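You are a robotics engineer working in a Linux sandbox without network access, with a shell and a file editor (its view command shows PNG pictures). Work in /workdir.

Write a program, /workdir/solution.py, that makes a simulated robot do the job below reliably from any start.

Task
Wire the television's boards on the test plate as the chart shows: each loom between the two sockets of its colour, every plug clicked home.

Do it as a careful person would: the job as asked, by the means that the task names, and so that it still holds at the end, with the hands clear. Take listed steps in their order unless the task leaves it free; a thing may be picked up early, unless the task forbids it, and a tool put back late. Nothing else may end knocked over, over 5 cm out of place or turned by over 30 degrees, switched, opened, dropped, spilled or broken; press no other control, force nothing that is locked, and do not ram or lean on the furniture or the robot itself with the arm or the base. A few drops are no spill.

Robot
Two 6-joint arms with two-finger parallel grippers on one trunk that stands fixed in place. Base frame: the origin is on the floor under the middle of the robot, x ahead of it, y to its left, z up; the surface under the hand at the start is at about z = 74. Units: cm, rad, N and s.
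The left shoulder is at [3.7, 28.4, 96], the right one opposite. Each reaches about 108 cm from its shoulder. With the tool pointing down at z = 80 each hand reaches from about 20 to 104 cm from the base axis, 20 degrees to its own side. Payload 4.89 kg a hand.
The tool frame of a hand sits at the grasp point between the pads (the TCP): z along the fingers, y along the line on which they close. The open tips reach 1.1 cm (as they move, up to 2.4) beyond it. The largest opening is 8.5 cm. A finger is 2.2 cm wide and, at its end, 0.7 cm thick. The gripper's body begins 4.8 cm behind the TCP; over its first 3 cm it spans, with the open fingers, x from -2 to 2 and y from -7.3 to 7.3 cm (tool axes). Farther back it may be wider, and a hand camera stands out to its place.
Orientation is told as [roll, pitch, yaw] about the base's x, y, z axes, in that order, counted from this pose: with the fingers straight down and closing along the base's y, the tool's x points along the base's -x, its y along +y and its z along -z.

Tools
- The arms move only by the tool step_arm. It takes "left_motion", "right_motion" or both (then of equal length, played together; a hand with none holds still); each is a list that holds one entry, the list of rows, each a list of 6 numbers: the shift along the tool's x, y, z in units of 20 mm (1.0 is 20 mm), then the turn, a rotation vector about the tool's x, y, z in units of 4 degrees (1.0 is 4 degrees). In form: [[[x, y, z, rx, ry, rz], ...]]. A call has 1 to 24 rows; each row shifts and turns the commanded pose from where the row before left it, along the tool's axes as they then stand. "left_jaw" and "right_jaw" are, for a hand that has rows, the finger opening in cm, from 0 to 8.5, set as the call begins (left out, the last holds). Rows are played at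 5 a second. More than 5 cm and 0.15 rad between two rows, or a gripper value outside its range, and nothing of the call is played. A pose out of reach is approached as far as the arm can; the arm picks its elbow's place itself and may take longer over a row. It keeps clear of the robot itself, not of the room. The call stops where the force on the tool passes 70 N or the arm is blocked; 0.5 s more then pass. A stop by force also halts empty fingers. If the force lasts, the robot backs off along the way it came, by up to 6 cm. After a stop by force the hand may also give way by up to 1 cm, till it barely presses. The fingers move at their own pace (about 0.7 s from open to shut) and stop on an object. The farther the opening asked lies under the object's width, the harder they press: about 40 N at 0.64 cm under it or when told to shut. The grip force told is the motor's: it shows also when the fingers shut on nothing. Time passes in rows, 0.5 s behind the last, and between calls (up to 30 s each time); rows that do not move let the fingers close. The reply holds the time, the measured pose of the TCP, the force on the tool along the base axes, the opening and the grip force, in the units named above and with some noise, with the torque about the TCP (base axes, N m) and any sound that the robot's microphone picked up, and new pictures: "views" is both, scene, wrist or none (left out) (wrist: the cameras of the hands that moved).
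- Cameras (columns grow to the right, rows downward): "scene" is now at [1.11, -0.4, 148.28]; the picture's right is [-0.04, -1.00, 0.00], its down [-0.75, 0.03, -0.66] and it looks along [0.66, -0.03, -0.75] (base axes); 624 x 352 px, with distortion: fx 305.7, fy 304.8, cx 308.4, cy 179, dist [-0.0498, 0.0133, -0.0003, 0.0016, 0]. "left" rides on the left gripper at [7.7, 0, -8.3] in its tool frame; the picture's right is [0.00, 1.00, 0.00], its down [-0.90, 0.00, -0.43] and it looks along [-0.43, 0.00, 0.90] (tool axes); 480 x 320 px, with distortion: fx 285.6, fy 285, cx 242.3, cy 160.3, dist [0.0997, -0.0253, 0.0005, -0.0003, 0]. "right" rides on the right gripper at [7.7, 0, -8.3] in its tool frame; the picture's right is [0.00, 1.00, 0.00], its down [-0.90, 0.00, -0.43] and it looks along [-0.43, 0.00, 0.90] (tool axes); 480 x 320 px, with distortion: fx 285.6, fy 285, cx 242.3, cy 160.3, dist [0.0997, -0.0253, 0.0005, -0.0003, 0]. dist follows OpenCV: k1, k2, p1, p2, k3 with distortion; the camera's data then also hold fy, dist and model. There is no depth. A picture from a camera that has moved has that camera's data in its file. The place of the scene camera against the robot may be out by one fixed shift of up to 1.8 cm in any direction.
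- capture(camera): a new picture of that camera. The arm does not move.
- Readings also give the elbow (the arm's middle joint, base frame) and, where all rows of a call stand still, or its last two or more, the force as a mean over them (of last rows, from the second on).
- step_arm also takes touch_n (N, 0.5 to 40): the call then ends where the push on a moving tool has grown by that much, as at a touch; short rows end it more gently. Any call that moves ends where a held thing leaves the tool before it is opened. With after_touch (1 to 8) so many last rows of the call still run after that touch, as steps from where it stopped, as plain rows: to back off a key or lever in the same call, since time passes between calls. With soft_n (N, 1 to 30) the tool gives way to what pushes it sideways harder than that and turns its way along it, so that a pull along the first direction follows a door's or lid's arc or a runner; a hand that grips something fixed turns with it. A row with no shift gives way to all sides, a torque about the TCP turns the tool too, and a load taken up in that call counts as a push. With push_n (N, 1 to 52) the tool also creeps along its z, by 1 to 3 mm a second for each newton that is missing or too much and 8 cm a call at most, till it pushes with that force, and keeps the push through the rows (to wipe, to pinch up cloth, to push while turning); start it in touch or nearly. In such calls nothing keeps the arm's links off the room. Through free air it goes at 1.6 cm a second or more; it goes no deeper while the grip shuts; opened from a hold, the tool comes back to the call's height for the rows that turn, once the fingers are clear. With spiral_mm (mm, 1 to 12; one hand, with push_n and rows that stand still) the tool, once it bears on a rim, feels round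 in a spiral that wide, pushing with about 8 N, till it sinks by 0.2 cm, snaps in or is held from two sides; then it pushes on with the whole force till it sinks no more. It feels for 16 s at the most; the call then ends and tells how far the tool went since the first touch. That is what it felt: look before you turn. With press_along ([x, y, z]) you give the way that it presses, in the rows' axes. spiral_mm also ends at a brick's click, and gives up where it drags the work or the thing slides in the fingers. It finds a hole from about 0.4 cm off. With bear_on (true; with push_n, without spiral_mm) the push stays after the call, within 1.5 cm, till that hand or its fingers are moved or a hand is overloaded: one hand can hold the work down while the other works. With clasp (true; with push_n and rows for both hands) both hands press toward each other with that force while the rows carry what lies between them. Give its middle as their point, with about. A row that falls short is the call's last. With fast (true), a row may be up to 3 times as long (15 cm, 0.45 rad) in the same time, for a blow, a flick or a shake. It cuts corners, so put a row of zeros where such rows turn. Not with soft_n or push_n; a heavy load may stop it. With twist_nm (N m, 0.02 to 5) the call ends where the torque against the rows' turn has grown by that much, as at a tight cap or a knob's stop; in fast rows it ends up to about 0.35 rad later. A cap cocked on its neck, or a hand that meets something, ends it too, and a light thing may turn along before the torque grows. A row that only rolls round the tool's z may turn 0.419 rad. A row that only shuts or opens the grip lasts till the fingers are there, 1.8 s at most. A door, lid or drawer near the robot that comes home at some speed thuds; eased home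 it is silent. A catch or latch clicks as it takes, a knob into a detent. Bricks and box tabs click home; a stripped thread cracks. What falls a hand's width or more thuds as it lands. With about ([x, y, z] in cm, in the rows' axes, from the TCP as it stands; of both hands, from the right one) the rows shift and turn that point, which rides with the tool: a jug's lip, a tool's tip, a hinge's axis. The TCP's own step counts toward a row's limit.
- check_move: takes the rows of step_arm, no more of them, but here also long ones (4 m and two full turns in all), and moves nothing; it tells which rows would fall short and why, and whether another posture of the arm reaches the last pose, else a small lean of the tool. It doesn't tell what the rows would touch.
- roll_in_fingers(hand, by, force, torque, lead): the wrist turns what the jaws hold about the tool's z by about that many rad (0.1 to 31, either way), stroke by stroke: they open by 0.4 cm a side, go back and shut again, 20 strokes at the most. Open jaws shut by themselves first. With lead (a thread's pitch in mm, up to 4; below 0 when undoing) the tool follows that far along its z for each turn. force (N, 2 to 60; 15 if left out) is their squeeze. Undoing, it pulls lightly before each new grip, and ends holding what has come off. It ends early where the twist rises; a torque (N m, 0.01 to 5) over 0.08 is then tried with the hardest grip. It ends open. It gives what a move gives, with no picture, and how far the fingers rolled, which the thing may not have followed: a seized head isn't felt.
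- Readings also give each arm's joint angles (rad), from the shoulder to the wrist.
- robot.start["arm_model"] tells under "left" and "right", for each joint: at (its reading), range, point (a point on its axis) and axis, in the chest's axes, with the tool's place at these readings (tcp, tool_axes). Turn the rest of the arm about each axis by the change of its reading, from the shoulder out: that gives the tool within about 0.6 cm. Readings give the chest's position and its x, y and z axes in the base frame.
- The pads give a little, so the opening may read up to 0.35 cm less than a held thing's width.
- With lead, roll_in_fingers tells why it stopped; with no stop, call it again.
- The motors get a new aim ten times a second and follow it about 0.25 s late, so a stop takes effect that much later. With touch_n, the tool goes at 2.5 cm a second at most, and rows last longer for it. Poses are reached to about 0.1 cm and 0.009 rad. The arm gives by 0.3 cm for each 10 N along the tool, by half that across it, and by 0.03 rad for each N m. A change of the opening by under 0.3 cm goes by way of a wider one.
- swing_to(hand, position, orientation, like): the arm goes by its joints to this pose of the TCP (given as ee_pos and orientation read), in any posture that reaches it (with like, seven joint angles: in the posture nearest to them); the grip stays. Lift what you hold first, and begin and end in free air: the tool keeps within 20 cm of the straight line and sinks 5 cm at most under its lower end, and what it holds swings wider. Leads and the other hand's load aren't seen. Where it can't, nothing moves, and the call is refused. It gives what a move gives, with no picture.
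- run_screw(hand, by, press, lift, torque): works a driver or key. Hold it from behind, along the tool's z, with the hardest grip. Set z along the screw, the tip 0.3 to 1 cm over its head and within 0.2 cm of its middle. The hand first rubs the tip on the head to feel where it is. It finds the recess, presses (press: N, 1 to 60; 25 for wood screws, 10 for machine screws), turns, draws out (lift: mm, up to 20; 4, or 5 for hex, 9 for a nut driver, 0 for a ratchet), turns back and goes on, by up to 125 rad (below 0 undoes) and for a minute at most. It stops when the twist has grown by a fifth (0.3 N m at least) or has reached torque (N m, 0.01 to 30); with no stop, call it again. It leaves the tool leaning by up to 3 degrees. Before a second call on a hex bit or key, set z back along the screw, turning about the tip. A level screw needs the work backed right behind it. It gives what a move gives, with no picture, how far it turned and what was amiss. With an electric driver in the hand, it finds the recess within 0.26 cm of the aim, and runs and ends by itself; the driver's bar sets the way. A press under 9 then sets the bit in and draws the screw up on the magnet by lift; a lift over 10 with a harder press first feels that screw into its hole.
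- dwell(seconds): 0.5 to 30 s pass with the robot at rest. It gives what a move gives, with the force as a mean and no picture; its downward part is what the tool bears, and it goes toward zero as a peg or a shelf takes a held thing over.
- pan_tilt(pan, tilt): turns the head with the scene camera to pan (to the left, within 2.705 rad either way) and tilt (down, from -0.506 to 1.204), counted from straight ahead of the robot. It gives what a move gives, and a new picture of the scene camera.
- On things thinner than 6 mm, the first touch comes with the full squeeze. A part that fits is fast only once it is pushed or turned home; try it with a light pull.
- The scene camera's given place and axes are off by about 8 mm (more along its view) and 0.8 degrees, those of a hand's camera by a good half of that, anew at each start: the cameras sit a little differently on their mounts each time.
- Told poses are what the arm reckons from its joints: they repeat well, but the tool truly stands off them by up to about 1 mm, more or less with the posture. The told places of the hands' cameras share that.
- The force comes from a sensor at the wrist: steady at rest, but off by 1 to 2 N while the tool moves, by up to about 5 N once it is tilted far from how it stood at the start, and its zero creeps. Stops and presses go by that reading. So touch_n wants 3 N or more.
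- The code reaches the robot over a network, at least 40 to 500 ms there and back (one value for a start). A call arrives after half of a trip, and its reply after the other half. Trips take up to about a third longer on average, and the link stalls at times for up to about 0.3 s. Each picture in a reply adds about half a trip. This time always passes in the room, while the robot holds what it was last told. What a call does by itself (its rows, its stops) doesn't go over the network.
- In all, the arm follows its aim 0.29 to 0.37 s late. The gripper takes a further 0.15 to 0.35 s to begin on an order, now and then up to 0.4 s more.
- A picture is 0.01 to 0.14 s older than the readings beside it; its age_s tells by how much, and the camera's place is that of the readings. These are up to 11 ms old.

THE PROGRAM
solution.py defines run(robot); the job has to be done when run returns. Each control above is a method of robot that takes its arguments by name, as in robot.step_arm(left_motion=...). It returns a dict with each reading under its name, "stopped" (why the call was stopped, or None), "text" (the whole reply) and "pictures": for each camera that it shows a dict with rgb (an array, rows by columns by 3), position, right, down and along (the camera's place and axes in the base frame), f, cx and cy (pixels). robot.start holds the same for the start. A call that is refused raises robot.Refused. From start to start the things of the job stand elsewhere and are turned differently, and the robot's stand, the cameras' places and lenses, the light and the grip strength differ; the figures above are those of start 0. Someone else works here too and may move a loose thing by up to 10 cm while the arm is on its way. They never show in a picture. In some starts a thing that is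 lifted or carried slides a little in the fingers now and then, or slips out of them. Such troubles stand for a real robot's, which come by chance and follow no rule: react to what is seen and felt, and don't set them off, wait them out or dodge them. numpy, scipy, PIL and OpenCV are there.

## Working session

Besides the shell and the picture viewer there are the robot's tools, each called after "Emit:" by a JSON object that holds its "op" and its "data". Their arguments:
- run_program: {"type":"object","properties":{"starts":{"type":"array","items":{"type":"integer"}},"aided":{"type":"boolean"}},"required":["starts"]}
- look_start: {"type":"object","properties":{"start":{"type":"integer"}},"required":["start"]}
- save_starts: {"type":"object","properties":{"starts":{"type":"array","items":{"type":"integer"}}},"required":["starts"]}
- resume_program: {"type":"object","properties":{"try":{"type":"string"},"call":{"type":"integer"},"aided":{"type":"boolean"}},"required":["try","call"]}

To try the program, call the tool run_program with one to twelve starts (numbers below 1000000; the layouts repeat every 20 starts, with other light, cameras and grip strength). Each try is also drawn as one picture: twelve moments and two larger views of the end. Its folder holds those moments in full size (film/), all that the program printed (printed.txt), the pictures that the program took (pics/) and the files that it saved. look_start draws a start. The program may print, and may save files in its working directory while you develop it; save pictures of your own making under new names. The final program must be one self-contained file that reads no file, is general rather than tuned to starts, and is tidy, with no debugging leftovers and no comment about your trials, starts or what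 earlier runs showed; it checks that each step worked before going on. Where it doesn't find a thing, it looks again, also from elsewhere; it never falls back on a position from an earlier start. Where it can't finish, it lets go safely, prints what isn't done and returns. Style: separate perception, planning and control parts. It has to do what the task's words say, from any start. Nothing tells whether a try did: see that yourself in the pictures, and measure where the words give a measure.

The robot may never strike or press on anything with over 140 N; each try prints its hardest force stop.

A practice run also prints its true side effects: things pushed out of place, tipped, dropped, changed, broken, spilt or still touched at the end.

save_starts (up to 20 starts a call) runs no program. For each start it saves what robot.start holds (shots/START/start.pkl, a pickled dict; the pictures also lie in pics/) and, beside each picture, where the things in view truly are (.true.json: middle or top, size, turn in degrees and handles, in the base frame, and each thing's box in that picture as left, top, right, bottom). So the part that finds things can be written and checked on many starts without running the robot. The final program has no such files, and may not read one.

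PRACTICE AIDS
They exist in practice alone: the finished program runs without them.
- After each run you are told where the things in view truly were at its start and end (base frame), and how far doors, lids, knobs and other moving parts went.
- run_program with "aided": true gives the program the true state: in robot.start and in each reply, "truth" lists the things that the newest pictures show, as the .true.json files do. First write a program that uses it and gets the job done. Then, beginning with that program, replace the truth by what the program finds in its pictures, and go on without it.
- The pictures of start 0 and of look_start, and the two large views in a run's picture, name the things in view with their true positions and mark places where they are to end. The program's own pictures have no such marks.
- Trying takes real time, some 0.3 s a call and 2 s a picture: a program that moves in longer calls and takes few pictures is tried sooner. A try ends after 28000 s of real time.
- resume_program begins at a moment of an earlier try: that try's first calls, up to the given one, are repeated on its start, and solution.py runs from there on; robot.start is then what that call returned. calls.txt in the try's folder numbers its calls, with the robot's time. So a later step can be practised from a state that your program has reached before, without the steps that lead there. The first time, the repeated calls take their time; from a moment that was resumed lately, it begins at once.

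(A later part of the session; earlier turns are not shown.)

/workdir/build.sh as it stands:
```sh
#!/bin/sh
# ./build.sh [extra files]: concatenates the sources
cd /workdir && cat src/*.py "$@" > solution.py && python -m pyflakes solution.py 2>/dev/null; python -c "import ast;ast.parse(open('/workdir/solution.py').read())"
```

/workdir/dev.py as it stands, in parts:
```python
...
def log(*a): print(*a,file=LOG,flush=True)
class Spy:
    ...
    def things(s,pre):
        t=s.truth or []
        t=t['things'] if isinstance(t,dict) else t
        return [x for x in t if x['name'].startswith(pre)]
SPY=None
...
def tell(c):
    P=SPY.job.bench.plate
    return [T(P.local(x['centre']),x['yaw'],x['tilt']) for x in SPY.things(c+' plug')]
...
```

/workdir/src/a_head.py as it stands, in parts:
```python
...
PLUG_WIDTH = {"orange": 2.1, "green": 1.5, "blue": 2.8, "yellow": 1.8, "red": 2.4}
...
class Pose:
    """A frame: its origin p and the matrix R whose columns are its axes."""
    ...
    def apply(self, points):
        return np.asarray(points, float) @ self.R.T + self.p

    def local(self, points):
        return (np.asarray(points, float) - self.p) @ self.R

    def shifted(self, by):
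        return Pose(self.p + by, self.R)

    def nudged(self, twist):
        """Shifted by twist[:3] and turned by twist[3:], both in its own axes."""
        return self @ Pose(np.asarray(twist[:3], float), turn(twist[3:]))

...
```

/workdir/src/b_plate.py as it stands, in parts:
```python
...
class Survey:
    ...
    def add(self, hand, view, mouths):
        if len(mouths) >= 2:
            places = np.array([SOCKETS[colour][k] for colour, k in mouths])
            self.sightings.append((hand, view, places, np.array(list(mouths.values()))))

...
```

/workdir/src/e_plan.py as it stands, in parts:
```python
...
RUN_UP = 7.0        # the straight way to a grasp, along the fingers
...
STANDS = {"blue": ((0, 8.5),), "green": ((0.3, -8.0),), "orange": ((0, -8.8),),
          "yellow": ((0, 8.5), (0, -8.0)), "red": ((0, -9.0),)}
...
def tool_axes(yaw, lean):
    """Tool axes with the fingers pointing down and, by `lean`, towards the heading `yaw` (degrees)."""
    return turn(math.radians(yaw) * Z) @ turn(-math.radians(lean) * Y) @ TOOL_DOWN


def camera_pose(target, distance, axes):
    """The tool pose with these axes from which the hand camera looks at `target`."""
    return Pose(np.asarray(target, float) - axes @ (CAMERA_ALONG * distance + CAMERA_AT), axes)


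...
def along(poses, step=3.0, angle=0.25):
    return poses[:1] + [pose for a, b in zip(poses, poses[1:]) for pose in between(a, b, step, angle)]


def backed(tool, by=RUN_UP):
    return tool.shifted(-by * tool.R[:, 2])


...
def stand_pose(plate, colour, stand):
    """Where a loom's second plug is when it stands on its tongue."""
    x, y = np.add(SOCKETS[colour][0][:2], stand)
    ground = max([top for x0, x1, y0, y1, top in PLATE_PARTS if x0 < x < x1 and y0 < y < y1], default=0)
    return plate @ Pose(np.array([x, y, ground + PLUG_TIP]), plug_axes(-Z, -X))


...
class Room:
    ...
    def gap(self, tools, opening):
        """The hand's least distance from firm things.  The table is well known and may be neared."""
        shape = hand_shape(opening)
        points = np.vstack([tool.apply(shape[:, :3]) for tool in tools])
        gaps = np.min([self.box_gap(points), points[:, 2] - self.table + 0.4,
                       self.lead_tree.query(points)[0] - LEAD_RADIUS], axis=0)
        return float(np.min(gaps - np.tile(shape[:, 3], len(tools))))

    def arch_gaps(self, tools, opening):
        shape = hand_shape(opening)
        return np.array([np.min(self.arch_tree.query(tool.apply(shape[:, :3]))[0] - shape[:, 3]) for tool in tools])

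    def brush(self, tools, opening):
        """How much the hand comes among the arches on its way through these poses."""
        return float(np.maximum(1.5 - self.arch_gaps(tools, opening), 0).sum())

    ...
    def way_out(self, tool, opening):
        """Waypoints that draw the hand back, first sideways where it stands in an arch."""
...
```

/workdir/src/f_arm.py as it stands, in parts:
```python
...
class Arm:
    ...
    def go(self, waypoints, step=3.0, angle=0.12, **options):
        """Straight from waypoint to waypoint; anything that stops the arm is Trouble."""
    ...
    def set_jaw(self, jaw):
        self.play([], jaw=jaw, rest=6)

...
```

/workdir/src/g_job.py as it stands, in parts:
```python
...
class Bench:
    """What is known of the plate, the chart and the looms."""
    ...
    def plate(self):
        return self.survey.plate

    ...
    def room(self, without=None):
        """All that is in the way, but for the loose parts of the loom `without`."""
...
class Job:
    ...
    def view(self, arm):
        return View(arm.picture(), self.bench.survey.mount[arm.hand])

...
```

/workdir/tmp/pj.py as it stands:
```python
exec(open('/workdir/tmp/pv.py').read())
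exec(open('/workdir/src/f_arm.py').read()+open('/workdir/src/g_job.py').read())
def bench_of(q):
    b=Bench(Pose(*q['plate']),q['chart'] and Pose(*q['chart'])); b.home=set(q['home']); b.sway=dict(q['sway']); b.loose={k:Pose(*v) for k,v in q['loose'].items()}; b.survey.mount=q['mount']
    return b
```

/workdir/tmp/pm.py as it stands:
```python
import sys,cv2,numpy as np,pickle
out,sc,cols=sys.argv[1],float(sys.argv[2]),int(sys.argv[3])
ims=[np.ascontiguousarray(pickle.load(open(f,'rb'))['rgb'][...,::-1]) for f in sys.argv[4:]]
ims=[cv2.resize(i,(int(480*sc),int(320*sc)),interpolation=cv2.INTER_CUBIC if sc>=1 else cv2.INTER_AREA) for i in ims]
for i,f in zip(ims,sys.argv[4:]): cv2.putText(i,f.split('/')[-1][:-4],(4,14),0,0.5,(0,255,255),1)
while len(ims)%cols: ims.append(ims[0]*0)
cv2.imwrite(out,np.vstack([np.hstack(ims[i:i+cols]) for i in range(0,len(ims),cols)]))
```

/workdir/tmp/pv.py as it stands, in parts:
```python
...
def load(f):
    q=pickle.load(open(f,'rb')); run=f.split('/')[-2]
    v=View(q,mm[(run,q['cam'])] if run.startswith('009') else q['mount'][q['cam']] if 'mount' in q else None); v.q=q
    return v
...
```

```bash
cd /workdir; for s in 1 2 5; do echo == $s; awk '/first_plug green/,/first_plug orange/' runs/024_start$s/log.txt | cut -c1-210 | grep -v plan_first; grep -A12 '] inspect' runs/024_start$s/log.txt; done
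```

```text
== 1
[61] first_plug green
   refine 0.67 by [0 0.05 -0.04] [0 0 0] P([-6.97 -25.02 0.50] a[-0.22 0.98 0] n[0 0 1.00]) truth [[-6.93 -24.94 0.55] y-91 t90]
   refine 0.58 by [0 0.04 -0.05] [1.00 0 0] P([-11.47 -26.03 0.50] a[-0.21 0.98 0] n[0 0 1.00]) truth [[-11.43 -26.03 0.55] y-59 t90]
[69] close_on right P([-6.97 -25.02 0.50] a[-0.22 0.98 0] n[0 0 1.00]) G(slant55 at[0.40 0 0.04] play0.65 c0.10)
      [71] ["stopped in row 5 (right hand): the force on the tool changed by as much as was asked; the commanded pose now lies on the row's line, as far along as the tool got"]
   opening 1.52 off [0.10 -0.16 0.04]
[76] plug_in right green 0 G(slant55 at[0.40 0 0.04] play0.65 c0.10)
   refine 0.63 by [0 -0.03 0.24] [0 0 3.00] P([5.50 -9.12 5.57] a[0 0 -1.00] n[-1.00 0.05 0]) truth [[5.53 -9.09 5.55] y-179 t1]
   press (4,) True went [-0.17 0.14 -1.14] force [0.70 0 1.50] opening 1.49
   truth [[5.70 -17.79 2.85] y-179 t6, [5.43 -8.99 3.35] y-179 t6]
[82] second_plug green
[82] look_closely right green [79.30 -13.01 76.75]
   look_closely -> [P([5.76 -17.87 2.80] a[0.11 -0.03 -0.99] n[-0.99 -0.12 -0.10]) [. .]]
   truth [[5.70 -17.79 2.85] y-179 t6, [5.43 -8.99 3.35] y-179 t4]
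   refine 0.63 by [-0.04 0.01 0.06] [0 -1.00 5.00] P([5.81 -17.85 2.74] a[0.13 -0.02 -0.99] n[-0.99 -0.04 -0.13]) truth [[5.70 -17.79 2.85] y-179 t6]
[92] close_on right P([5.81 -17.85 2.74] a[0.13 -0.02 -0.99] n[-0.99 -0.04 -0.13]) G(slant70 at[0.25 0 -0.61] play0.65 c0.31)
   opening 1.52 off [-0.03 0.02 -0.03]
[96] plug_in right green 1 G(slant70 at[0.25 0 -0.61] play0.65 c0.31)
   refine 0.64 by [0 0.04 -0.52] [-1.00 0 1.00] P([-7.43 -10.48 6.31] a[0 0.01 -1.00] n[-1.00 0.01 0]) truth [[-6.88 -10.54 5.85] y-178 t7]
   press (4,) False went [0.43 0.28 -1.00] force [0.70 0.80 2.60] opening 1.52
   height green [-7.50 -10.50] 0.65 0.40
   refine 0.57 by [0 0.02 -0.30] [-1.00 0 0] P([-7.50 -10.47 6.13] a[0 0.02 -1.00] n[-1.00 0 0]) truth [[-6.88 -10.54 5.65] y-178 t2]
   press (6,) False went [0.88 0.21 -1.22] force [-0.20 0.70 2.50] opening 1.49
   height green [-7.50 -10.50] 0.85 0.34
   refine 0.58 by [0 0.01 -0.20] [1.00 0 0] P([-7.48 -10.54 5.94] a[0 -0.02 -1.00] n[-1.00 0 0]) truth [[-7.08 -10.64 5.55] y-179 t17]
   press (6,) True went [-0.52 0.18 -0.65] force [0 0.60 1.50] opening 1.49
   truth [[-7.18 -10.44 3.35] y-180 t15, [5.53 -8.99 3.35] y-180 t3]
[112] first_plug orange
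[258] inspect
   height green [-7.50 -10.50] 0.60 0.34
   height green [-7.50 -10.50] 0.80 0.30
real time 792 s
== 2
[61] first_plug green
   refine 0.68 by [0 0.05 -0.02] [2.00 0 0] P([-17.11 -20.06 0.50] a[0.23 0.97 0] n[0 0 1.00]) truth [[-17.14 -20.12 0.51] y-117 t90]
   refine 0.59 by [0 0.06 -0.03] [2.00 0 0] P([-21.58 -19.00 0.50] a[0.24 0.97 0] n[0 0 1.00]) truth [[-21.64 -19.02 0.51] y-85 t90]
[69] close_on right P([-17.11 -20.06 0.50] a[0.23 0.97 0] n[0 0 1.00]) G(slant55 at[0.40 0 0.04] play0.65 c0.10)
   opening 1.51 off [0 0.07 0.14]
[76] plug_in right green 0 G(slant55 at[0.40 0 0.04] play0.65 c0.10)
   refine 0.61 by [0 0.04 -0.16] [1.00 0 0] P([5.57 -8.98 5.97] a[-0.01 -0.03 -1.00] n[-1.00 0 0.01]) truth [[5.66 -9.02 5.81] y179 t1]
   press (4,) True went [-0.21 -0.03 -0.91] force [0.40 -2.80 4.00] opening 1.48
   truth [[6.16 -17.62 3.11] y-178 t10, [5.46 -9.02 3.21] y179 t2]
[82] second_plug green
[82] look_closely right green [79.34 -7.98 76.79]
   look_closely -> [P([6.26 -17.58 3.17] a[-0.16 0 -0.99] n[-0.98 -0.08 0.16]) [. .]]
   truth [[6.16 -17.62 3.21] y-177 t10, [5.46 -9.02 3.21] y179 t1]
   refine 0.66 by [0.01 0 -0.01] [0 0 -3.00] P([6.25 -17.58 3.19] a[-0.16 0 -0.99] n[-0.98 -0.13 0.16]) truth [[6.16 -17.62 3.21] y-177 t10]
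[92] close_on right P([6.25 -17.58 3.19] a[-0.16 0 -0.99] n[-0.98 -0.13 0.16]) G(slant62 at[0.25 0 -0.19] play0.65 c0.12)
   opening 1.51 off [0.02 0.03 -0.01]
[96] plug_in right green 1 G(slant62 at[0.25 0 -0.19] play0.65 c0.12)
   refine 0.62 by [0 0.06 0.02] [-1.00 0 0] P([-7.51 -10.40 5.78] a[0 0.02 -1.00] n[-1.00 -0.01 0]) truth [[-7.64 -10.42 5.71] y-179 t2]
   press (4,) True went [-0.02 -0.01 -1.00] force [1.90 -1.60 3.80] opening 1.51
   truth [[-7.54 -10.52 3.21] y-179 t1, [5.46 -9.02 3.31] y179 t0]
[102] first_plug orange
[226] inspect
   height green [-7.50 -10.50] 0.80 0.37
   height green [-7.50 -10.50] 0.75 0.32
real time 732 s
== 5
[61] first_plug green
   refine 0.59 by [0 -0.06 -0.08] [-2.00 0 0] P([-19.33 -19.73 0.50] a[-0.60 0.80 0] n[0 0 1.00]) truth [[-19.44 -19.62 0.49] y-66 t90]
   refine 0.55 by [0 -0.05 -0.07] [-4.00 0 0] P([-22.99 -22.50 0.50] a[-0.59 0.81 0] n[0 0 1.00]) truth [[-23.03 -22.42 0.49] y-35 t90]
[69] close_on right P([-19.33 -19.73 0.50] a[-0.60 0.80 0] n[0 0 1.00]) G(slant55 at[0.40 0 0.04] play0.65 c0.10)
   opening 1.52 off [0.04 -0.02 0]
[76] plug_in right green 0 G(slant55 at[0.40 0 0.04] play0.65 c0.10)
   refine 0.60 by [0 0.02 0.08] [1.00 0 0] P([5.59 -9.06 5.66] a[0 -0.02 -1.00] n[-1.00 0 0]) truth [[5.55 -9.09 5.59] y180 t1]
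   press (4,) True went [-0.19 0.05 -0.89] force [0.50 -1.50 3.10] opening 1.48
   truth [[5.86 -17.79 2.79] y-179 t2, [5.45 -8.99 3.19] y-180 t1]
[82] second_plug green
[82] look_closely right green [69.34 -13.01 76.81]
   look_closely -> [P([5.92 -17.84 2.79] a[0.04 -0.01 -1.00] n[0.95 -0.31 0.04]) [. .]]
   truth [[5.86 -17.79 2.79] y-179 t2, [5.45 -8.99 3.19] y-180 t1]
   refine 0.58 by [0.05 -0.04 0.03] [0 3.00 -14.00] P([5.97 -17.82 2.76] a[0.09 -0.03 -1.00] n[0.99 -0.07 0.09]) truth [[5.86 -17.79 2.79] y-179 t2]
[92] close_on right P([5.97 -17.82 2.76] a[0.09 -0.03 -1.00] n[-0.99 0.07 -0.09]) G(slant70 at[0.25 0 -0.61] play0.65 c0.31)
   opening 1.52 off [0.03 -0.03 -0.06]
[96] plug_in right green 1 G(slant70 at[0.25 0 -0.61] play0.65 c0.31)
   refine 0.66 by [0 -0.04 -0.12] [1.00 0 0] P([-7.44 -10.50 5.86] a[0 -0.01 -1.00] n[-1.00 0.01 0]) truth [[-7.55 -10.50 5.79] y178 t5]
   press (4,) True went [-0.09 0.02 -0.86] force [-0.40 -1.70 2.00] opening 1.52
   truth [[-7.55 -10.50 3.19] y179 t2, [5.45 -8.99 3.19] y-180 t0]
[102] first_plug orange
[226] inspect
   height green [-7.50 -10.50] 0.75 0.41
   height green [-7.50 -10.50] 0.80 0.30
real time 679 s
```

```bash
cd /workdir; for s in 2 5; do echo == $s; awk '/first_plug orange/,/first_plug yellow/' runs/024_start$s/log.txt | cut -c1-170 | grep -v -e plan_first -e refine; done; grep -n -i -e pop -e heard runs/024_start*/log.txt | cut -c1-200; cat > tmp/trk.py <<'E'
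import sys,pickle,glob,numpy as np
run,c=sys.argv[1:3]; lo,hi=map(int,sys.argv[3:5])
for f in sorted(glob.glob(f'runs/{run}/p*.pkl')):
    n=int(f.split('/p')[-1][:3])
    if not lo<=n<=hi: continue
    q=pickle.load(open(f,'rb')); t=q['truth'] or []
    t=t['things'] if isinstance(t,dict) else t
    print(f.split('/')[-1][:-4],[(np.round(np.array(x['centre'])-q['plate'][0],1).tolist(),x.get('yaw'),x.get('tilt')) if 'plug' in x['name'] else np.round(np.array(x['centre'])-q['plate'][0],1).tolist() for x in t if x['name'].startswith(c)])
E
python3 tmp/trk.py 024_start2 green 95 150; python3 tmp/trk.py 024_start5 green 95 150
```

```text
== 2
[102] first_plug orange
[110] close_on right P([12.80 -26.48 0.50] a[-0.15 0.99 0] n[0 0 1.00]) G(slant55 at[0.40 0 0.04] play0.50 c0.14)
   opening 2.08 off [0.08 0 0.04]
[117] plug_in right orange 0 G(slant55 at[0.40 0 0.04] play0.50 c0.14)
   press (4,) True went [-0.24 -0.05 -0.94] force [1.70 -0.50 3.90] opening 2.13
   truth [[4.76 -25.22 1.41] y180 t1, [4.46 -16.02 3.21] y180 t1]
      [123] ['heard: pop']
[123] second_plug orange
[123] look_closely right orange [78.04 -15.78 75.34]
   look_closely -> [P([4.91 -25.18 1.33] a[0.04 0 -1.00] n[1.00 -0.02 0.04]) [. .]]
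   truth [[4.76 -25.22 1.31] y-180 t0, [4.46 -16.02 3.21] y180 t0]
[133] close_on right P([4.92 -25.18 1.33] a[0.05 0 -1.00] n[-1.00 0.01 -0.05]) G(slant55 at[0.25 0 -0.07] play0.65 c0.06)
   opening 2.13 off [0.03 -0.07 -0.03]
[137] plug_in right orange 1 G(slant55 at[0.25 0 -0.07] play0.65 c0.06)
   press (4,) True went [-0.01 0.07 -1.02] force [0.90 -0.10 3.00] opening 2.13
   truth [[-5.04 -15.82 3.31] y180 t1, [4.46 -16.02 3.21] y180 t0]
[143] first_plug yellow
== 5
[102] first_plug orange
[110] close_on right P([14.72 -22.13 0.50] a[0.04 1.00 0] n[0 0 1.00]) G(slant55 at[0.40 0 0.04] play0.50 c0.14)
   opening 2.09 off [0.03 0.02 0.02]
[117] plug_in right orange 0 G(slant55 at[0.40 0 0.04] play0.50 c0.14)
   press (4,) True went [-0.09 0.03 -0.94] force [0.40 -0.50 2.00] opening 2.09
   truth [[4.57 -25.29 1.39] y180 t4, [4.46 -15.99 3.19] y179 t2]
      [123] ['heard: pop']
[123] second_plug orange
[123] look_closely right orange [68.03 -20.81 75.36]
   look_closely -> [P([4.76 -25.33 1.38] a[0.05 -0.02 -1.00] n[-1.00 0.03 -0.05]) [. .]]
   truth [[4.67 -25.29 1.39] y180 t2, [4.46 -15.99 3.29] y179 t1]
[133] close_on right P([4.76 -25.31 1.39] a[0.06 -0.02 -1.00] n[-1.00 0.07 -0.06]) G(slant55 at[0.25 0 -0.07] play0.65 c0.06)
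   opening 2.13 off [-0.01 0.03 -0.01]
[137] plug_in right orange 1 G(slant55 at[0.25 0 -0.07] play0.65 c0.06)
   press (4,) True went [-0.08 0.05 -0.93] force [-0.10 -1.50 2.30] opening 2.13
   truth [[-5.04 -15.80 3.19] y-179 t1, [4.46 -15.99 3.29] y179 t1]
[143] first_plug yellow
runs/024_start1/log.txt:77:      [155] ['heard: pop']
runs/024_start2/log.txt:58:      [123] ['heard: pop']
runs/024_start3/log.txt:90:      [208] ['heard: pop']
runs/024_start3/log.txt:93:      [213] ['heard: pop']
runs/024_start3/log.txt:113:      [244] ['heard: thud']
runs/024_start4/log.txt:87:      [171] ['heard: pop']
runs/024_start5/log.txt:58:      [123] ['heard: pop']
runs/024_start6/log.txt:81:      [161] ['heard: pop']
p098_g_plug_in [[-0.0, -11.0, 11.8], ([-7.6, -10.4, 5.7], -179.0, 2), ([5.5, -9.0, 3.3], 179.0, 1)]
p104_look_over [[-0.5, -11.4, 10.6], ([-7.5, -10.5, 3.2], -179.0, 0), ([5.5, -9.0, 3.3], 179.0, 0)]
p108_o_first_plug [[-0.5, -11.4, 10.6], ([-7.5, -10.5, 3.2], -179.0, 0), ([5.5, -9.0, 3.3], 179.0, 0)]
p119_o_plug_in [[-0.8, -10.2, 10.9], ([-7.5, -10.5, 3.2], -179.0, 0), ([5.5, -9.0, 3.3], 179.0, 0)]
p126_o_look_closely [[-1.7, -15.6, 6.8], ([-12.5, -14.8, 0.8], 172.0, 63), ([5.3, -9.2, 3.5], 179.0, 12)]
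p129_o_look_closely [[-1.7, -15.6, 6.8], ([-12.5, -14.8, 0.8], 172.0, 63), ([5.3, -9.2, 3.5], 179.0, 12)]
p132_o_second_plug [[-1.7, -15.6, 6.8], ([-12.5, -14.8, 0.8], 172.0, 63), ([5.3, -9.2, 3.5], 179.0, 12)]
p139_o_plug_in [[-1.6, -15.7, 6.8], ([-12.5, -14.8, 0.8], 173.0, 63), ([5.3, -9.2, 3.5], 179.0, 12)]
p146_look_over [[-1.6, -15.9, 6.7], ([-12.5, -15.0, 0.8], 172.0, 63), ([5.3, -9.2, 3.5], 179.0, 13)]
p150_y_first_plug [[-1.6, -15.9, 6.7], ([-12.5, -15.0, 0.8], 172.0, 63), ([5.3, -9.2, 3.5], 179.0, 13)]
p098_g_plug_in [[0.0, -10.8, 11.9], ([-7.6, -10.5, 5.8], 178.0, 5), ([5.4, -9.0, 3.2], -180.0, 0)]
p104_look_over [[-0.6, -11.2, 10.6], ([-7.6, -10.5, 3.3], 179.0, 2), ([5.4, -9.0, 3.2], -180.0, 0)]
p108_o_first_plug [[-0.6, -11.2, 10.6], ([-7.6, -10.5, 3.3], 179.0, 2), ([5.4, -9.0, 3.2], -180.0, 0)]
p119_o_plug_in [[-0.9, -10.2, 10.9], ([-7.6, -10.5, 3.3], 179.0, 1), ([5.4, -9.0, 3.2], -180.0, 0)]
p126_o_look_closely [[-1.7, -14.3, 7.8], ([-12.0, -14.3, 1.4], 180.0, 56), ([5.2, -9.0, 3.4], 180.0, 9)]
p129_o_look_closely [[-1.7, -14.3, 7.8], ([-12.0, -14.3, 1.4], 180.0, 56), ([5.2, -9.0, 3.4], 180.0, 9)]
p132_o_second_plug [[-1.7, -14.3, 7.8], ([-12.0, -14.3, 1.4], 180.0, 56), ([5.2, -9.0, 3.4], 180.0, 9)]
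p139_o_plug_in [[0.9, -15.0, 8.1], ([-8.2, -14.2, 2.2], 176.0, 66), ([5.2, -9.0, 3.4], 180.0, 9)]
p146_look_over [[1.0, -14.7, 8.2], ([-7.3, -12.7, 2.4], -171.0, 63), ([5.2, -9.0, 3.4], 180.0, 8)]
p150_y_first_plug [[1.0, -14.7, 8.2], ([-7.3, -12.7, 2.4], -171.0, 63), ([5.2, -9.0, 3.4], 180.0, 8)]
```

```bash
cd /workdir; cat > tmp/t23.py <<'E'
exec(open('tmp/pj.py').read())
for run,f in (('021_start0','p120_o_plug_in'),('024_start2','p119_o_plug_in'),('024_start5','p119_o_plug_in'),('024_start2','p078_g_plug_in')):
    q=pickle.load(open(f'runs/{run}/{f}.pkl','rb')); b=bench_of(q); c={'o':'orange','g':'green'}[f[5]]
    b.home.add((c,0)); b.loose[c]=stand_pose(b.plate,c,STANDS[c][0]); b.sway[c]=-1
    tool=Pose(*q['tool']).shifted(-2.5*Z); room=b.room(); jaw=PLUG_WIDTH[c]+1.0
    w=room.way_out(tool,jaw); print(run,c,[b.plate.local(x.p) for x in [tool]+w])
    clear, far = backed(tool, 3.5), backed(tool, RUN_UP + 2)
    for aside in (0,-5,5):
        tools=along([tool,clear, clear.nudged([0, aside, 0, 0, 0, 0]), far.nudged([0, aside, 0, 0, 0, 0])],1.5)[2:]
        print('  ',aside,round(room.brush(tools,jaw),2),len(tools),round(room.gap(tools,jaw),2),room.arch_gaps(tools,jaw))
E
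python3 tmp/t23.py; python3 tmp/pm.py tmp/m.png 1.0 3 runs/024_start2/p104_look_over.pkl runs/024_start2/p108_o_first_plug.pkl runs/024_start2/p119_o_plug_in.pkl runs/021_start0/p22[789]*.pkl runs/021_start0/p23*.pkl runs/021_start0/p24*.pkl; ls runs/021_start0/p2[234]*
```

```text
021_start0 orange [array([  2.76, -16.02,   5.25]), array([  0.74, -16.01,   8.11]), array([  0.74, -16.01,   8.11]), array([ -2.42, -15.99,  12.61])]
   0 17.11 7 1.25 [-2.11 -1.58 -1.58 -0.51 -0.39 -0.65  0.2 ]
   -5 17.27 10 1.25 [-2.11 -1.58 -0.54 -0.77 -0.82  0.1  -0.1   0.56  1.65  2.12]
   5 27.85 10 1.25 [-2.11 -1.58 -2.27 -2.22 -1.44 -0.37 -0.3  -0.99 -1.41 -0.16]
024_start2 orange [array([  2.85, -16.02,   5.2 ]), array([  0.84, -16.02,   8.06]), array([  0.84, -21.02,   8.06]), array([ -2.32, -21.02,  12.56])]
   0 17.3 7 1.16 [-2.1  -1.61 -1.61 -0.58 -0.34 -0.68  0.13]
   -5 17.14 10 1.16 [-2.1  -1.61 -0.55 -0.73 -0.74  0.17 -0.09  0.52  1.59  2.11]
   5 28.31 10 1.16 [-2.1  -1.61 -2.36 -2.29 -1.5  -0.43 -0.29 -0.94 -1.54 -0.25]
024_start5 orange [array([  2.69, -16.02,   5.19]), array([  0.69, -16.03,   8.06]), array([  0.69, -16.03,   8.06]), array([ -2.46, -16.04,  12.57])]
   0 17.06 7 1.26 [-2.05 -1.53 -1.53 -0.48 -0.44 -0.7   0.17]
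   -5 16.92 10 1.26 [-2.05 -1.53 -0.49 -0.8  -0.78  0.15 -0.04  0.61  1.68  2.17]
   5 27.81 10 1.26 [-2.05 -1.53 -2.25 -2.24 -1.48 -0.42 -0.23 -0.99 -1.43 -0.17]
024_start2 green [array([ 3.78, -9.  ,  5.28]), array([ 1.79, -8.99,  8.16]), array([  1.78, -13.99,   8.17]), array([ -1.34, -13.97,  12.7 ])]
   0 3.56 7 1.22 [0.16 0.49 0.49 1.31 2.29 2.82 3.25]
   -5 2.38 10 1.22 [0.16 0.49 1.47 1.53 2.23 2.08 2.69 3.38 4.12 4.88]
   5 19.7 10 1.22 [ 0.16  0.49 -0.49 -1.31 -0.95 -0.24 -1.29 -1.23 -0.16  0.32]
runs/021_start0/p223_r_plug_in.pkl
runs/021_start0/p230_inspect.pkl
runs/021_start0/p233_inspect.pkl
runs/021_start0/p237_inspect.pkl
runs/021_start0/p240_inspect.pklTraceback (most recent call last):
  File "/workdir/tmp/pm.py", line 3, in <module>
    ims=[np.ascontiguousarray(pickle.load(open(f,'rb'))['rgb'][...,::-1]) for f in sys.argv[4:]]
                                          ~~~~^^^^^^^^
FileNotFoundError: [Errno 2] No such file or directory: 'runs/021_start0/p22[789]*.pkl'
```

View /workdir/tmp/m.png

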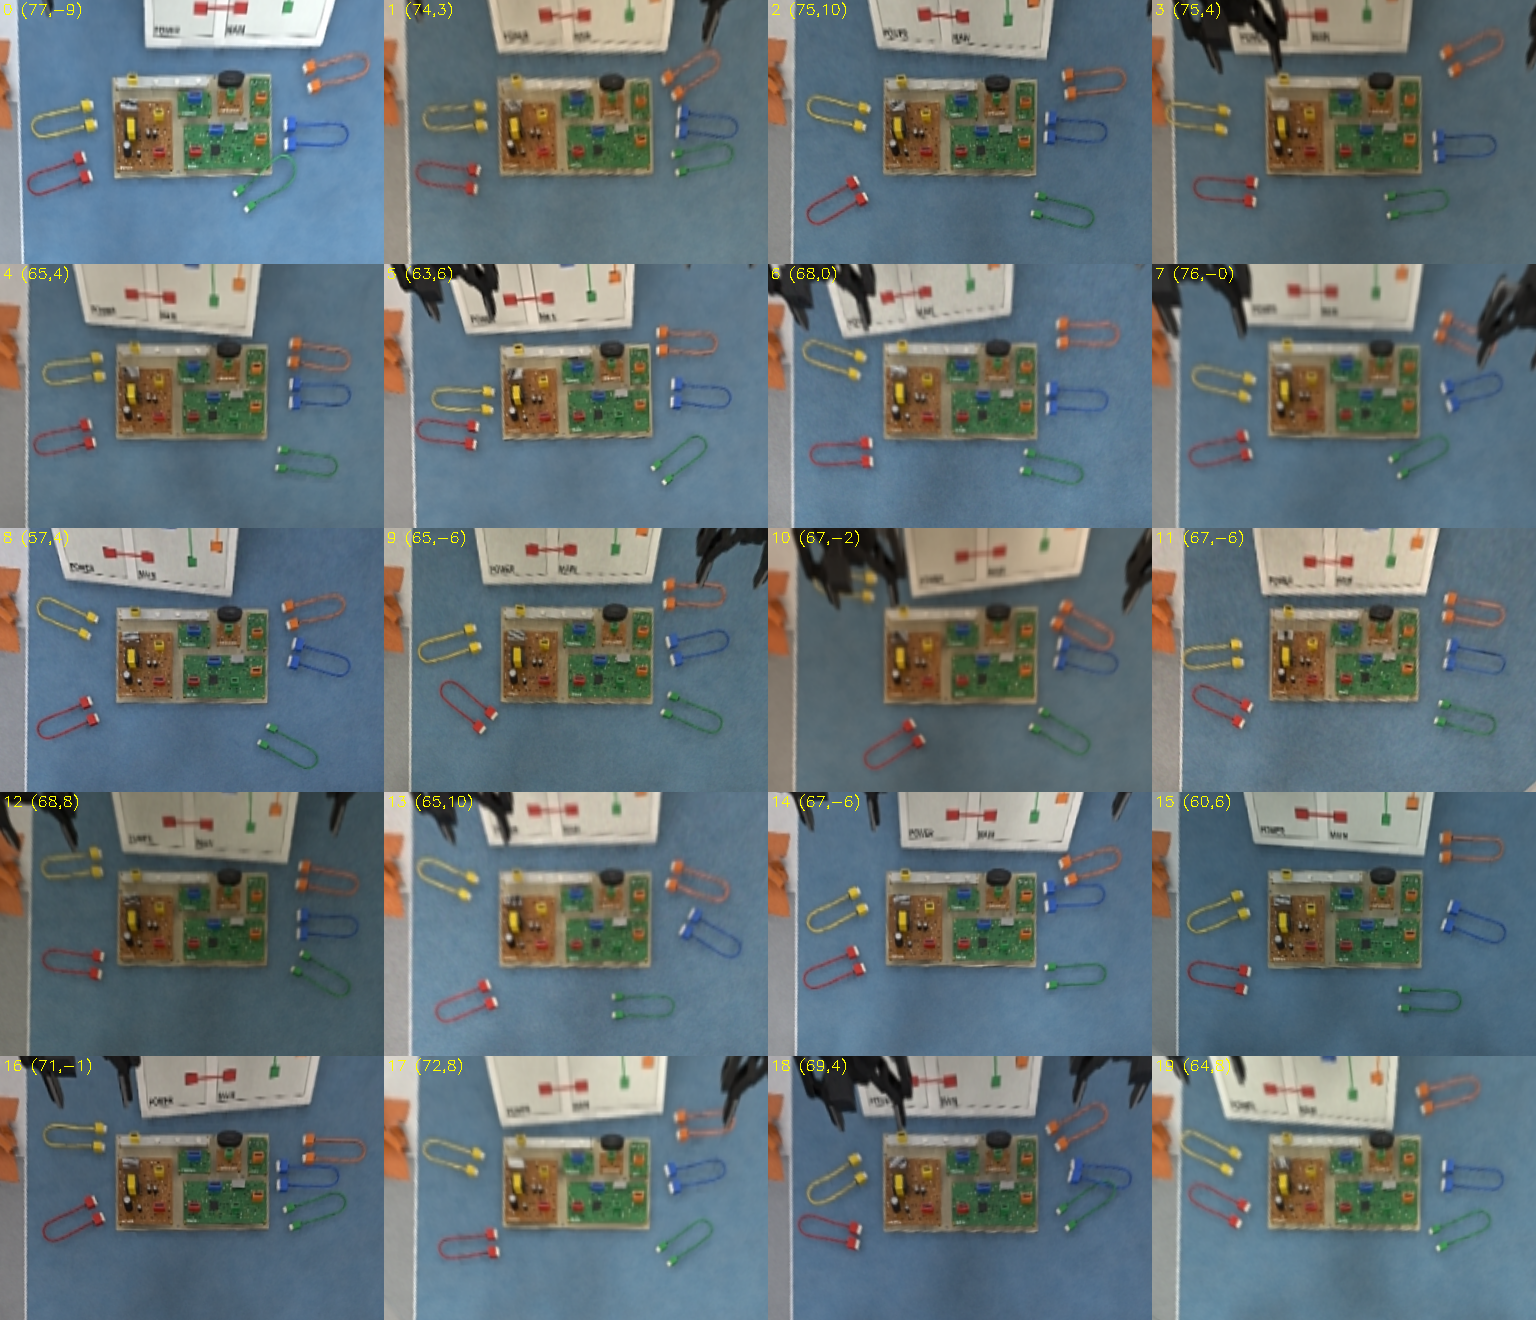

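```bash
cd /workdir; for r in 021_start0:124 024_start1:155 024_start2:123 024_start4:171 024_start5:123 024_start6:161; do awk -v n=${r#*:} -v r=$r '$1==n-1{a=$2} $1==n{print r,$2-a}' runs/${r%:*}/calls.txt; done
cat > tmp/mk.py <<'E'
import pickle,sys,numpy as np
def header(f):
    q=pickle.load(open(f,'rb'))
    state=dict(plate=[x.tolist() for x in q['plate']],chart=[x.tolist() for x in q['chart']],mount={k:v.tolist() for k,v in q['mount'].items()},home=q['home'],sway=q['sway'],loose={k:[x.tolist() for x in v] for k,v in q['loose'].items()})
    return '''
STATE=%r
def restore(robot):
    job=Job(robot); job.bench=b=Bench(Pose(*map(np.array,STATE['plate'])),Pose(*map(np.array,STATE['chart']))); b.survey.mount={k:np.array(v) for k,v in STATE['mount'].items()}
    b.home=set(STATE['home']); b.sway=dict(STATE['sway']); b.loose={k:Pose(*map(np.array,v)) for k,v in STATE['loose'].items()}
    for arm in job.arms.values(): arm.jaw=0 if robot.start[arm.hand+'_gripper_force']>5 else round(min(arm.opening,8.5),2)
    return job,b
'''%state
open('tmp/x1.py','w').write(header(sys.argv[1])+sys.stdin.read())
E
python3 tmp/mk.py runs/024_start2/p119_o_plug_in.pkl <<'E'
def _run(robot):
    job,b=restore(robot); R,L=job.arms['right'],job.arms['left']
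    L.go([camera_pose(b.plate.apply([-2,-13,10]),36,tool_axes(-100,75))])
    def look(t):
        job.view(L); log(t,R.force,tell('green'),[b.plate.local(x['centre']) for x in SPY.things('green loom')])
    look('seat'); R.set_jaw(3.1); look('open'); tool=R.aim
    for k in range(1,11):
        R.go([backed(tool,k)],step=1.2); look(k)
E
./build.sh dev.py tmp/x1.py
```

```text
021_start0:124 3.4
024_start1:155 3.7
024_start2:123 3.6
024_start4:171 3.4
024_start5:123 2.7
024_start6:161 3.3
```

Emit:
{"op": "resume_program", "data": {"try": "024_start2", "call": 121, "aided": true}}

```text
start 2: the program ran to its end; ended at 323 s after 24 calls; force stops 0; side effects: green loom is still touched; picture: runs/025_start2/film.png
truly, at the start (base frame, cm): red loom middle [53.5, 41.5, 74.3]; red plug middle [55.5, 33.1, 74.5], turned -47.0 degrees; red plug middle [59.5, 35.4, 74.5], turned -109.0 degrees; yellow loom middle [77.6, 41.1, 74.3]; yellow plug middle [73.3, 33.7, 74.5], turned 44.0 degrees; yellow plug middle [77.8, 32.6, 74.5], turned 92.0 degrees; blue loom middle [72.9, -21.6, 74.3]; blue plug middle [71.1, -13.2, 74.5], turned 80.0 degrees; blue plug middle [75.7, -13.4, 74.5], turned 99.0 degrees; green loom middle [52.3, -18.6, 74.3]; green plug middle [51.9, -10.0, 74.5], turned -85.0 degrees; green plug middle [56.4, -11.1, 74.5], turned -117.0 degrees; orange loom middle [85.2, -26.0, 74.3]; orange plug middle [81.7, -18.1, 74.5], turned 20.0 degrees; orange plug middle [86.3, -17.5, 74.5], turned -107.0 degrees
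truly, at the end (base frame, cm): red loom middle [53.5, 41.5, 74.3]; red plug middle [55.5, 33.1, 74.5], turned -47.0 degrees; red plug middle [59.5, 35.4, 74.5], turned -109.0 degrees; yellow loom middle [77.6, 41.1, 74.3]; yellow plug middle [73.3, 33.7, 74.5], turned 44.0 degrees; yellow plug middle [77.8, 32.6, 74.5], turned 92.0 degrees; blue loom middle [74.4, 8.0, 84.5]; blue plug middle [78.5, 8.5, 77.3], turned 180.0 degrees; blue plug middle [71.1, 3.5, 77.3], turned 180.0 degrees; green loom middle [70.4, -1.3, 88.7]; green plug middle [58.4, -3.4, 89.9], turned 92.0 degrees; green plug middle [78.8, 0.0, 77.3], turned 180.0 degrees; orange loom middle [78.3, -12.6, 84.3]; orange plug middle [78.3, -16.2, 75.3], turned -180.0 degrees; orange plug middle [78.0, -7.0, 77.2], turned 180.0 degrees; wiring chart middle [101.5, 8.1, 87.3], turned -93.0 degrees
```

```bash
cd /workdir; cat runs/025_start2/log.txt; python3 tmp/pm.py tmp/m.png 1.05 3 $(ls runs/025_start2/p*.pkl | sed -n '1p;2p;5p;7p;9p;11p')
```

```text
seat [2.00 -0.50 2.40] [[-7.54 -10.52 3.21] y-179 t0, [5.46 -9.02 3.31] y179 t0] [array([-0.84, -10.52, 10.81])]
open [1.50 -1.70 2.30] [[-7.54 -10.52 3.21] y-179 t0, [5.46 -9.02 3.31] y179 t0] [array([-0.74, -10.52, 10.81])]
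1 [1.50 -1.20 1.80] [[-7.54 -10.52 3.21] y-179 t0, [5.46 -9.02 3.31] y179 t0] [array([-0.84, -10.52, 10.91])]
2 [1.90 -1.90 1.70] [[-7.54 -10.52 3.21] y-179 t0, [5.46 -9.02 3.31] y179 t0] [array([-1.04, -10.32, 10.91])]
3 [1.30 -0.70 2.30] [[-7.54 -10.52 3.21] y-179 t0, [5.46 -9.02 3.31] y179 t0] [array([-1.34, -10.12, 10.91])]
4 [1.80 -0.90 1.50] [[-7.54 -10.52 3.21] y-179 t0, [5.46 -9.02 3.31] y179 t0] [array([-1.64, -9.92, 10.91])]
5 [1.70 -1.10 -0.40] [[-7.54 -10.52 3.21] y-179 t0, [5.46 -9.02 3.31] y179 t2] [array([-2.14, -9.92, 10.91])]
6 [2.40 -1.40 -8.60] [[-7.54 -10.52 3.41] y178 t2, [5.26 -9.02 3.31] y180 t10] [array([-2.64, -9.92, 11.11])]
      [17] ['heard: pop']
7 [1.60 -1.30 0.90] [[-12.34 -13.12 8.51] y105 t31, [5.26 -9.02 3.31] y-180 t11] [array([-3.04, -10.32, 12.71])]
8 [2.40 -1.00 0.80] [[-13.14 -12.42 10.21] y99 t30, [5.26 -9.02 3.31] y180 t11] [array([-3.24, -10.42, 13.31])]
9 [2.30 -0.80 1.30] [[-14.64 -12.12 13.21] y92 t42, [5.26 -9.02 3.31] y-180 t11] [array([-3.34, -10.42, 14.01])]
10 [1.80 -1.20 1.80] [[-15.04 -12.42 15.81] y92 t53, [5.26 -9.02 3.31] y180 t11] [array([-3.14, -10.32, 14.71])]
real time 77 s
```

View /workdir/tmp/m.png

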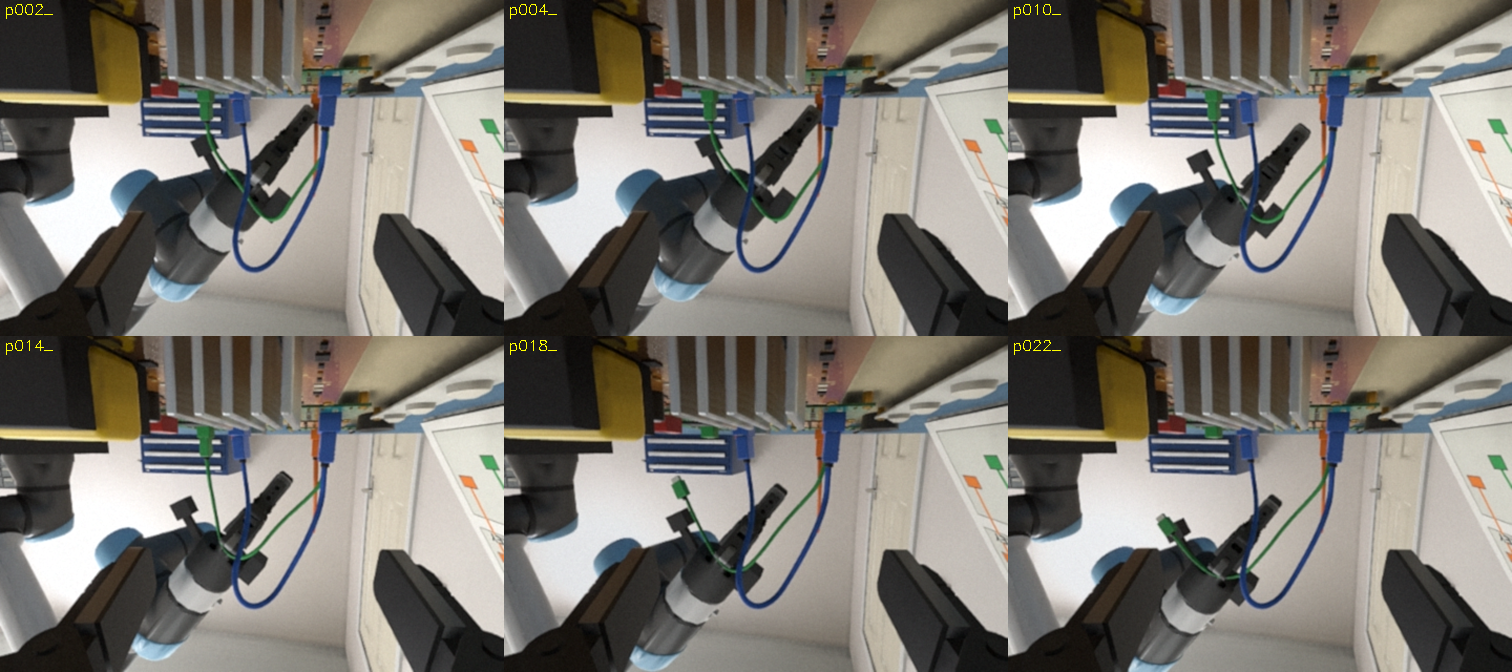

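```bash
cd /workdir; for s in 4 6; do echo == $s; awk '/first_plug blue/,/first_plug green/' runs/024_start$s/log.txt | cut -c1-200 | grep -v -e plan_first ; done
```

```text
== 4
[20] first_plug blue
   refine 0.68 by [0 0.01 -0.06] [0 0 0] P([-2.76 -26.00 0.50] a[0.02 1.00 0] n[0 0 1.00]) truth [[-2.78 -25.97 0.55] y83 t90]
   refine 0.71 by [0 0.02 -0.07] [0 0 0] P([1.86 -26.03 0.50] a[0.01 1.00 0] n[0 0 1.00]) truth [[1.82 -26.08 0.55] y102 t90]
[28] close_on right P([-2.76 -26.00 0.50] a[0.02 1.00 0] n[0 0 1.00]) G(slant55 at[0.48 0 -0.60] play0.65 c0.28)
   opening 2.79 off [-0.11 -0.12 0.01]
[35] plug_in right blue 0 G(slant55 at[0.48 0 -0.60] play0.65 c0.28)
   refine 0.67 by [0 0.05 0.22] [0 0 0] P([5.03 -0.43 5.64] a[0 0 -1.00] n[-1.00 0 0]) truth [[4.95 -0.48 5.75] y180 t3]
   press (4,) True went [-0.17 0.01 -1.16] force [-1.90 0.50 1.40] opening 2.79
   truth [[4.95 -0.58 3.25] y179 t1, [5.57 8.21 1.95] y176 t0]
[41] second_plug blue
[41] look_closely right blue [68.54 12.08 75.80]
   look_closely -> [P([5.68 8.29 1.94] a[0.02 0.02 -1.00] n[0.99 -0.14 0.01]) [. .]]
   truth [[4.95 -0.58 3.25] y179 t0, [5.57 8.21 1.95] y176 t0]
   refine 0.60 by [0.07 0.04 0.02] [-1.00 2.00 -5.00] P([5.74 8.24 1.92] a[0.05 0 -1.00] n[1.00 -0.05 0.05]) truth [[5.57 8.21 1.95] y176 t0]
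[51] close_on right P([5.74 8.24 1.92] a[0.05 0 -1.00] n[-1.00 0.05 -0.05]) G(slant62 at[0.25 0 -0.44] play0.65 c0.20)
   opening 2.79 off [0.09 0.05 -0.04]
[55] plug_in right blue 1 G(slant62 at[0.25 0 -0.44] play0.65 c0.20)
   TROUBLE in plug_in the plug has slipped out of the fingers
   TROUBLE in second_plug the plug has slipped out of the fingers
[56] recover
[59] second_plug blue
[59] look_closely right blue [69.21 12.37 75.89]
      [66] check: right hand would fall short: row 1 (row 1: joint 3 at its end (1 is at the shoulder); short by 1.1 cm and 0.14 rad; no clear posture reaches the last pose from 
   look_closely -> [P([7.33 4.40 2.41] a[0.54 -0.82 -0.21] n[0.73 0.32 0.60]) [. . .]]
   truth [[4.95 -0.58 3.25] y179 t0, [7.06 4.51 2.35] y-154 t50]
[69] shift_plug right blue P([7.33 4.40 2.41] a[0.54 -0.82 -0.21] n[0.73 0.32 0.60]) P([5.00 8.00 1.85] a[0 0 -1.00] n[-1.00 0 0]) .
      [70] check: right hand would fall short: row 2, 3, 4, 5, 6 (row 2: joint 3 at its end (1 is at the shoulder); short by 4.1 cm and 1.187 rad; another posture of the arm reac
   shift_plug -> False
   TROUBLE in second_plug the second plug cannot be taken
[70] recover
[70] second_plug blue
[70] look_closely right blue [70.87 8.49 76.36]
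   look_closely -> [P([7.23 4.77 2.25] a[0.57 -0.59 -0.57] n[-0.82 -0.34 -0.47]) [. . .]]
   truth [[4.95 -0.58 3.25] y179 t0, [7.06 4.51 2.35] y-154 t50]
[80] shift_plug right blue P([7.23 4.77 2.25] a[0.57 -0.59 -0.57] n[-0.82 -0.34 -0.47]) P([5.00 8.00 1.85] a[0 0 -1.00] n[-1.00 0 0]) .
[82] close_on right P([7.23 4.77 2.25] a[0.57 -0.59 -0.57] n[-0.82 -0.34 -0.47]) G(slant50 at[-0.20 0.35 -2.36] play0.55 c0.11)
   opening 0.04 off [0 0.04 -0.02]
   shift_plug -> True
[89] second_plug blue
[89] look_closely right blue [68.54 12.08 75.80]
   look_closely -> [P([3.57 6.68 3.04] a[-0.34 -0.31 -0.89] n[-0.94 0.12 0.31]) [. .]]
   truth [[4.95 -0.58 3.25] y179 t0, [3.56 6.62 3.05] y179 t26]
   refine 0.59 by [0 -0.03 -0.01] [0 -3.00 -4.00] P([3.57 6.65 3.05] a[-0.29 -0.31 -0.91] n[-0.95 0.04 0.30]) truth [[3.56 6.62 3.05] y179 t26]
[99] close_on right P([3.57 6.65 3.05] a[-0.29 -0.31 -0.91] n[-0.95 0.04 0.30]) G(slant55 at[0.25 0 -0.52] play0.65 c0.19)
   opening 2.79 off [0.06 0.01 0.10]
[103] plug_in right blue 1 G(slant55 at[0.25 0 -0.52] play0.65 c0.19)
   refine 0.61 by [0 0.14 0.04] [0 0 0] P([-2.49 -5.36 5.72] a[0 0 -1.00] n[-1.00 0.01 0]) truth [[-2.55 -5.47 5.65] y-180 t5]
   press (4,) True went [-0.08 -0.04 -0.89] force [-1.00 1.00 1.70] opening 2.79
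   truth [[4.95 -0.58 3.25] y179 t0, [-2.55 -5.57 3.25] y-179 t3]
[109] first_plug green
== 6
[20] first_plug blue
   refine 0.73 by [0 0.04 -0.02] [0 0 0] P([-4.10 -22.61 0.50] a[0.02 1.00 0] n[0 0 1.00]) truth [[-4.12 -22.68 0.61] y82 t90]
   refine 0.75 by [0 0.05 -0.01] [0 0 0] P([0.53 -22.70 0.50] a[0.03 1.00 0] n[0 0 1.00]) truth [[0.48 -22.68 0.61] y101 t90]
[28] close_on right P([-4.10 -22.61 0.50] a[0.02 1.00 0] n[0 0 1.00]) G(slant55 at[0.48 0 -0.60] play0.65 c0.28)
   opening 2.81 off [-0.06 0.13 0.07]
[35] plug_in right blue 0 G(slant55 at[0.48 0 -0.60] play0.65 c0.28)
   refine 0.72 by [0 0 -0.16] [0 0 0] P([5.02 -0.42 6.11] a[0 -0.01 -1.00] n[-1.00 0 0]) truth [[5.01 -0.49 6.11] y180 t1]
   press (4,) True went [-0.04 -0.09 -1.27] force [1.70 -0.20 -0.40] opening 2.81
   truth [[5.01 -0.59 3.31] y179 t0, [5.43 8.41 2.11] y178 t10]
[41] second_plug blue
[41] look_closely right blue [73.47 7.09 75.74]
   look_closely -> [P([5.37 8.55 2.08] a[-0.18 0.01 -0.98] n[0.97 -0.15 -0.18]) [. .]]
   truth [[5.01 -0.59 3.31] y179 t0, [5.43 8.41 2.11] y178 t10]
   refine 0.63 by [0.09 0.02 0.01] [0 3.00 -7.00] P([5.45 8.52 2.05] a[-0.13 0.01 -0.99] n[0.99 -0.03 -0.13]) truth [[5.43 8.41 2.11] y178 t10]
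[51] close_on right P([5.45 8.52 2.05] a[-0.13 0.01 -0.99] n[-0.99 0.03 0.13]) G(slant70 at[0.25 0 0.09] play0.65 c0.07)
   opening 3.00 off [0.02 -0.01 0.03]
[55] plug_in right blue 1 G(slant70 at[0.25 0 0.09] play0.65 c0.07)
   refine 0.57 by [0 -0.12 -0.09] [0 0 0] P([-2.48 -5.67 5.88] a[0 -0.01 -1.00] n[-1.00 0 0]) truth [[-2.00 -5.58 5.81] y161 t6]
   press (4,) False went [0.06 -0.03 -0.24] force [2.50 -0.90 7.80] opening 2.96
   height blue [-2.50 -5.50] 1.00 0.59
   refine 0.56 by [0 0.02 -0.40] [4.00 0 0] P([-2.64 -5.42 5.73] a[0 -0.07 -1.00] n[-1.00 -0.01 0]) truth [[-2.10 -5.38 5.41] y165 t2]
   press (6,) False went [0.15 -0.24 -0.54] force [-0.20 4.20 7.60] opening 2.81
   height blue [-2.50 -5.50] 0.75 0.54
   refine 0.64 by [0 0.23 -0.25] [-4.00 0 1.00] P([-2.52 -5.48 5.67] a[-0.01 0.06 -1.00] n[-1.00 0.02 0.01]) truth [[-2.10 -5.68 5.31] y-180 t23]
   press (6,) False went [-0.31 0.19 -0.43] force [0.20 0 -0.60] opening 2.81
   height blue [-2.50 -5.50] 0.65 0.66
   refine 0.63 by [0 0.02 -0.06] [0 0 0] P([-2.48 -5.55 5.91] a[-0.01 0 -1.00] n[-1.00 0 0.01]) truth [[-2.00 -5.78 5.51] y-180 t24]
   press (6,) False went [0.11 0.11 -0.47] force [1.20 1.20 -0.40] opening 2.81
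   height blue [-2.50 -5.50] 0.55 0.65
   TROUBLE in plug_in the plug does not click home
   TROUBLE in second_plug the plug does not click home
[75] recover
[79] second_plug blue
[79] look_closely right blue [73.84 7.64 75.97]
   look_closely -> [P([5.82 8.54 2.20] a[0.05 0.17 -0.98] n[-0.96 0.29 0]) [. .]]
   truth [[5.01 -0.59 3.31] y180 t0, [5.83 8.51 2.21] y166 t10]
   refine 0.66 by [-0.05 -0.03 0.03] [0 -2.00 -4.00] P([5.86 8.50 2.17] a[0.07 0.16 -0.98] n[-0.97 0.24 -0.04]) truth [[5.83 8.51 2.21] y166 t10]
[89] close_on right P([5.86 8.50 2.17] a[0.07 0.16 -0.98] n[-0.97 0.24 -0.04]) G(slant62 at[0.25 0 -0.69] play0.65 c0.29)
   opening 2.81 off [0.05 0.03 -0.04]
[93] plug_in right blue 1 G(slant62 at[0.25 0 -0.69] play0.65 c0.29)
   refine 0.73 by [0 0.01 -0.02] [1.00 0 1.00] P([-2.51 -5.47 5.81] a[0 -0.03 -1.00] n[-1.00 0.02 0]) truth [[-2.60 -5.58 5.91] y179 t3]
   press (4,) True went [0.06 0 -1.04] force [-0.50 -0.60 -0.90] opening 2.81
   truth [[5.01 -0.59 3.31] y180 t0, [-2.50 -5.58 3.31] y179 t2]
[99] first_plug green
```

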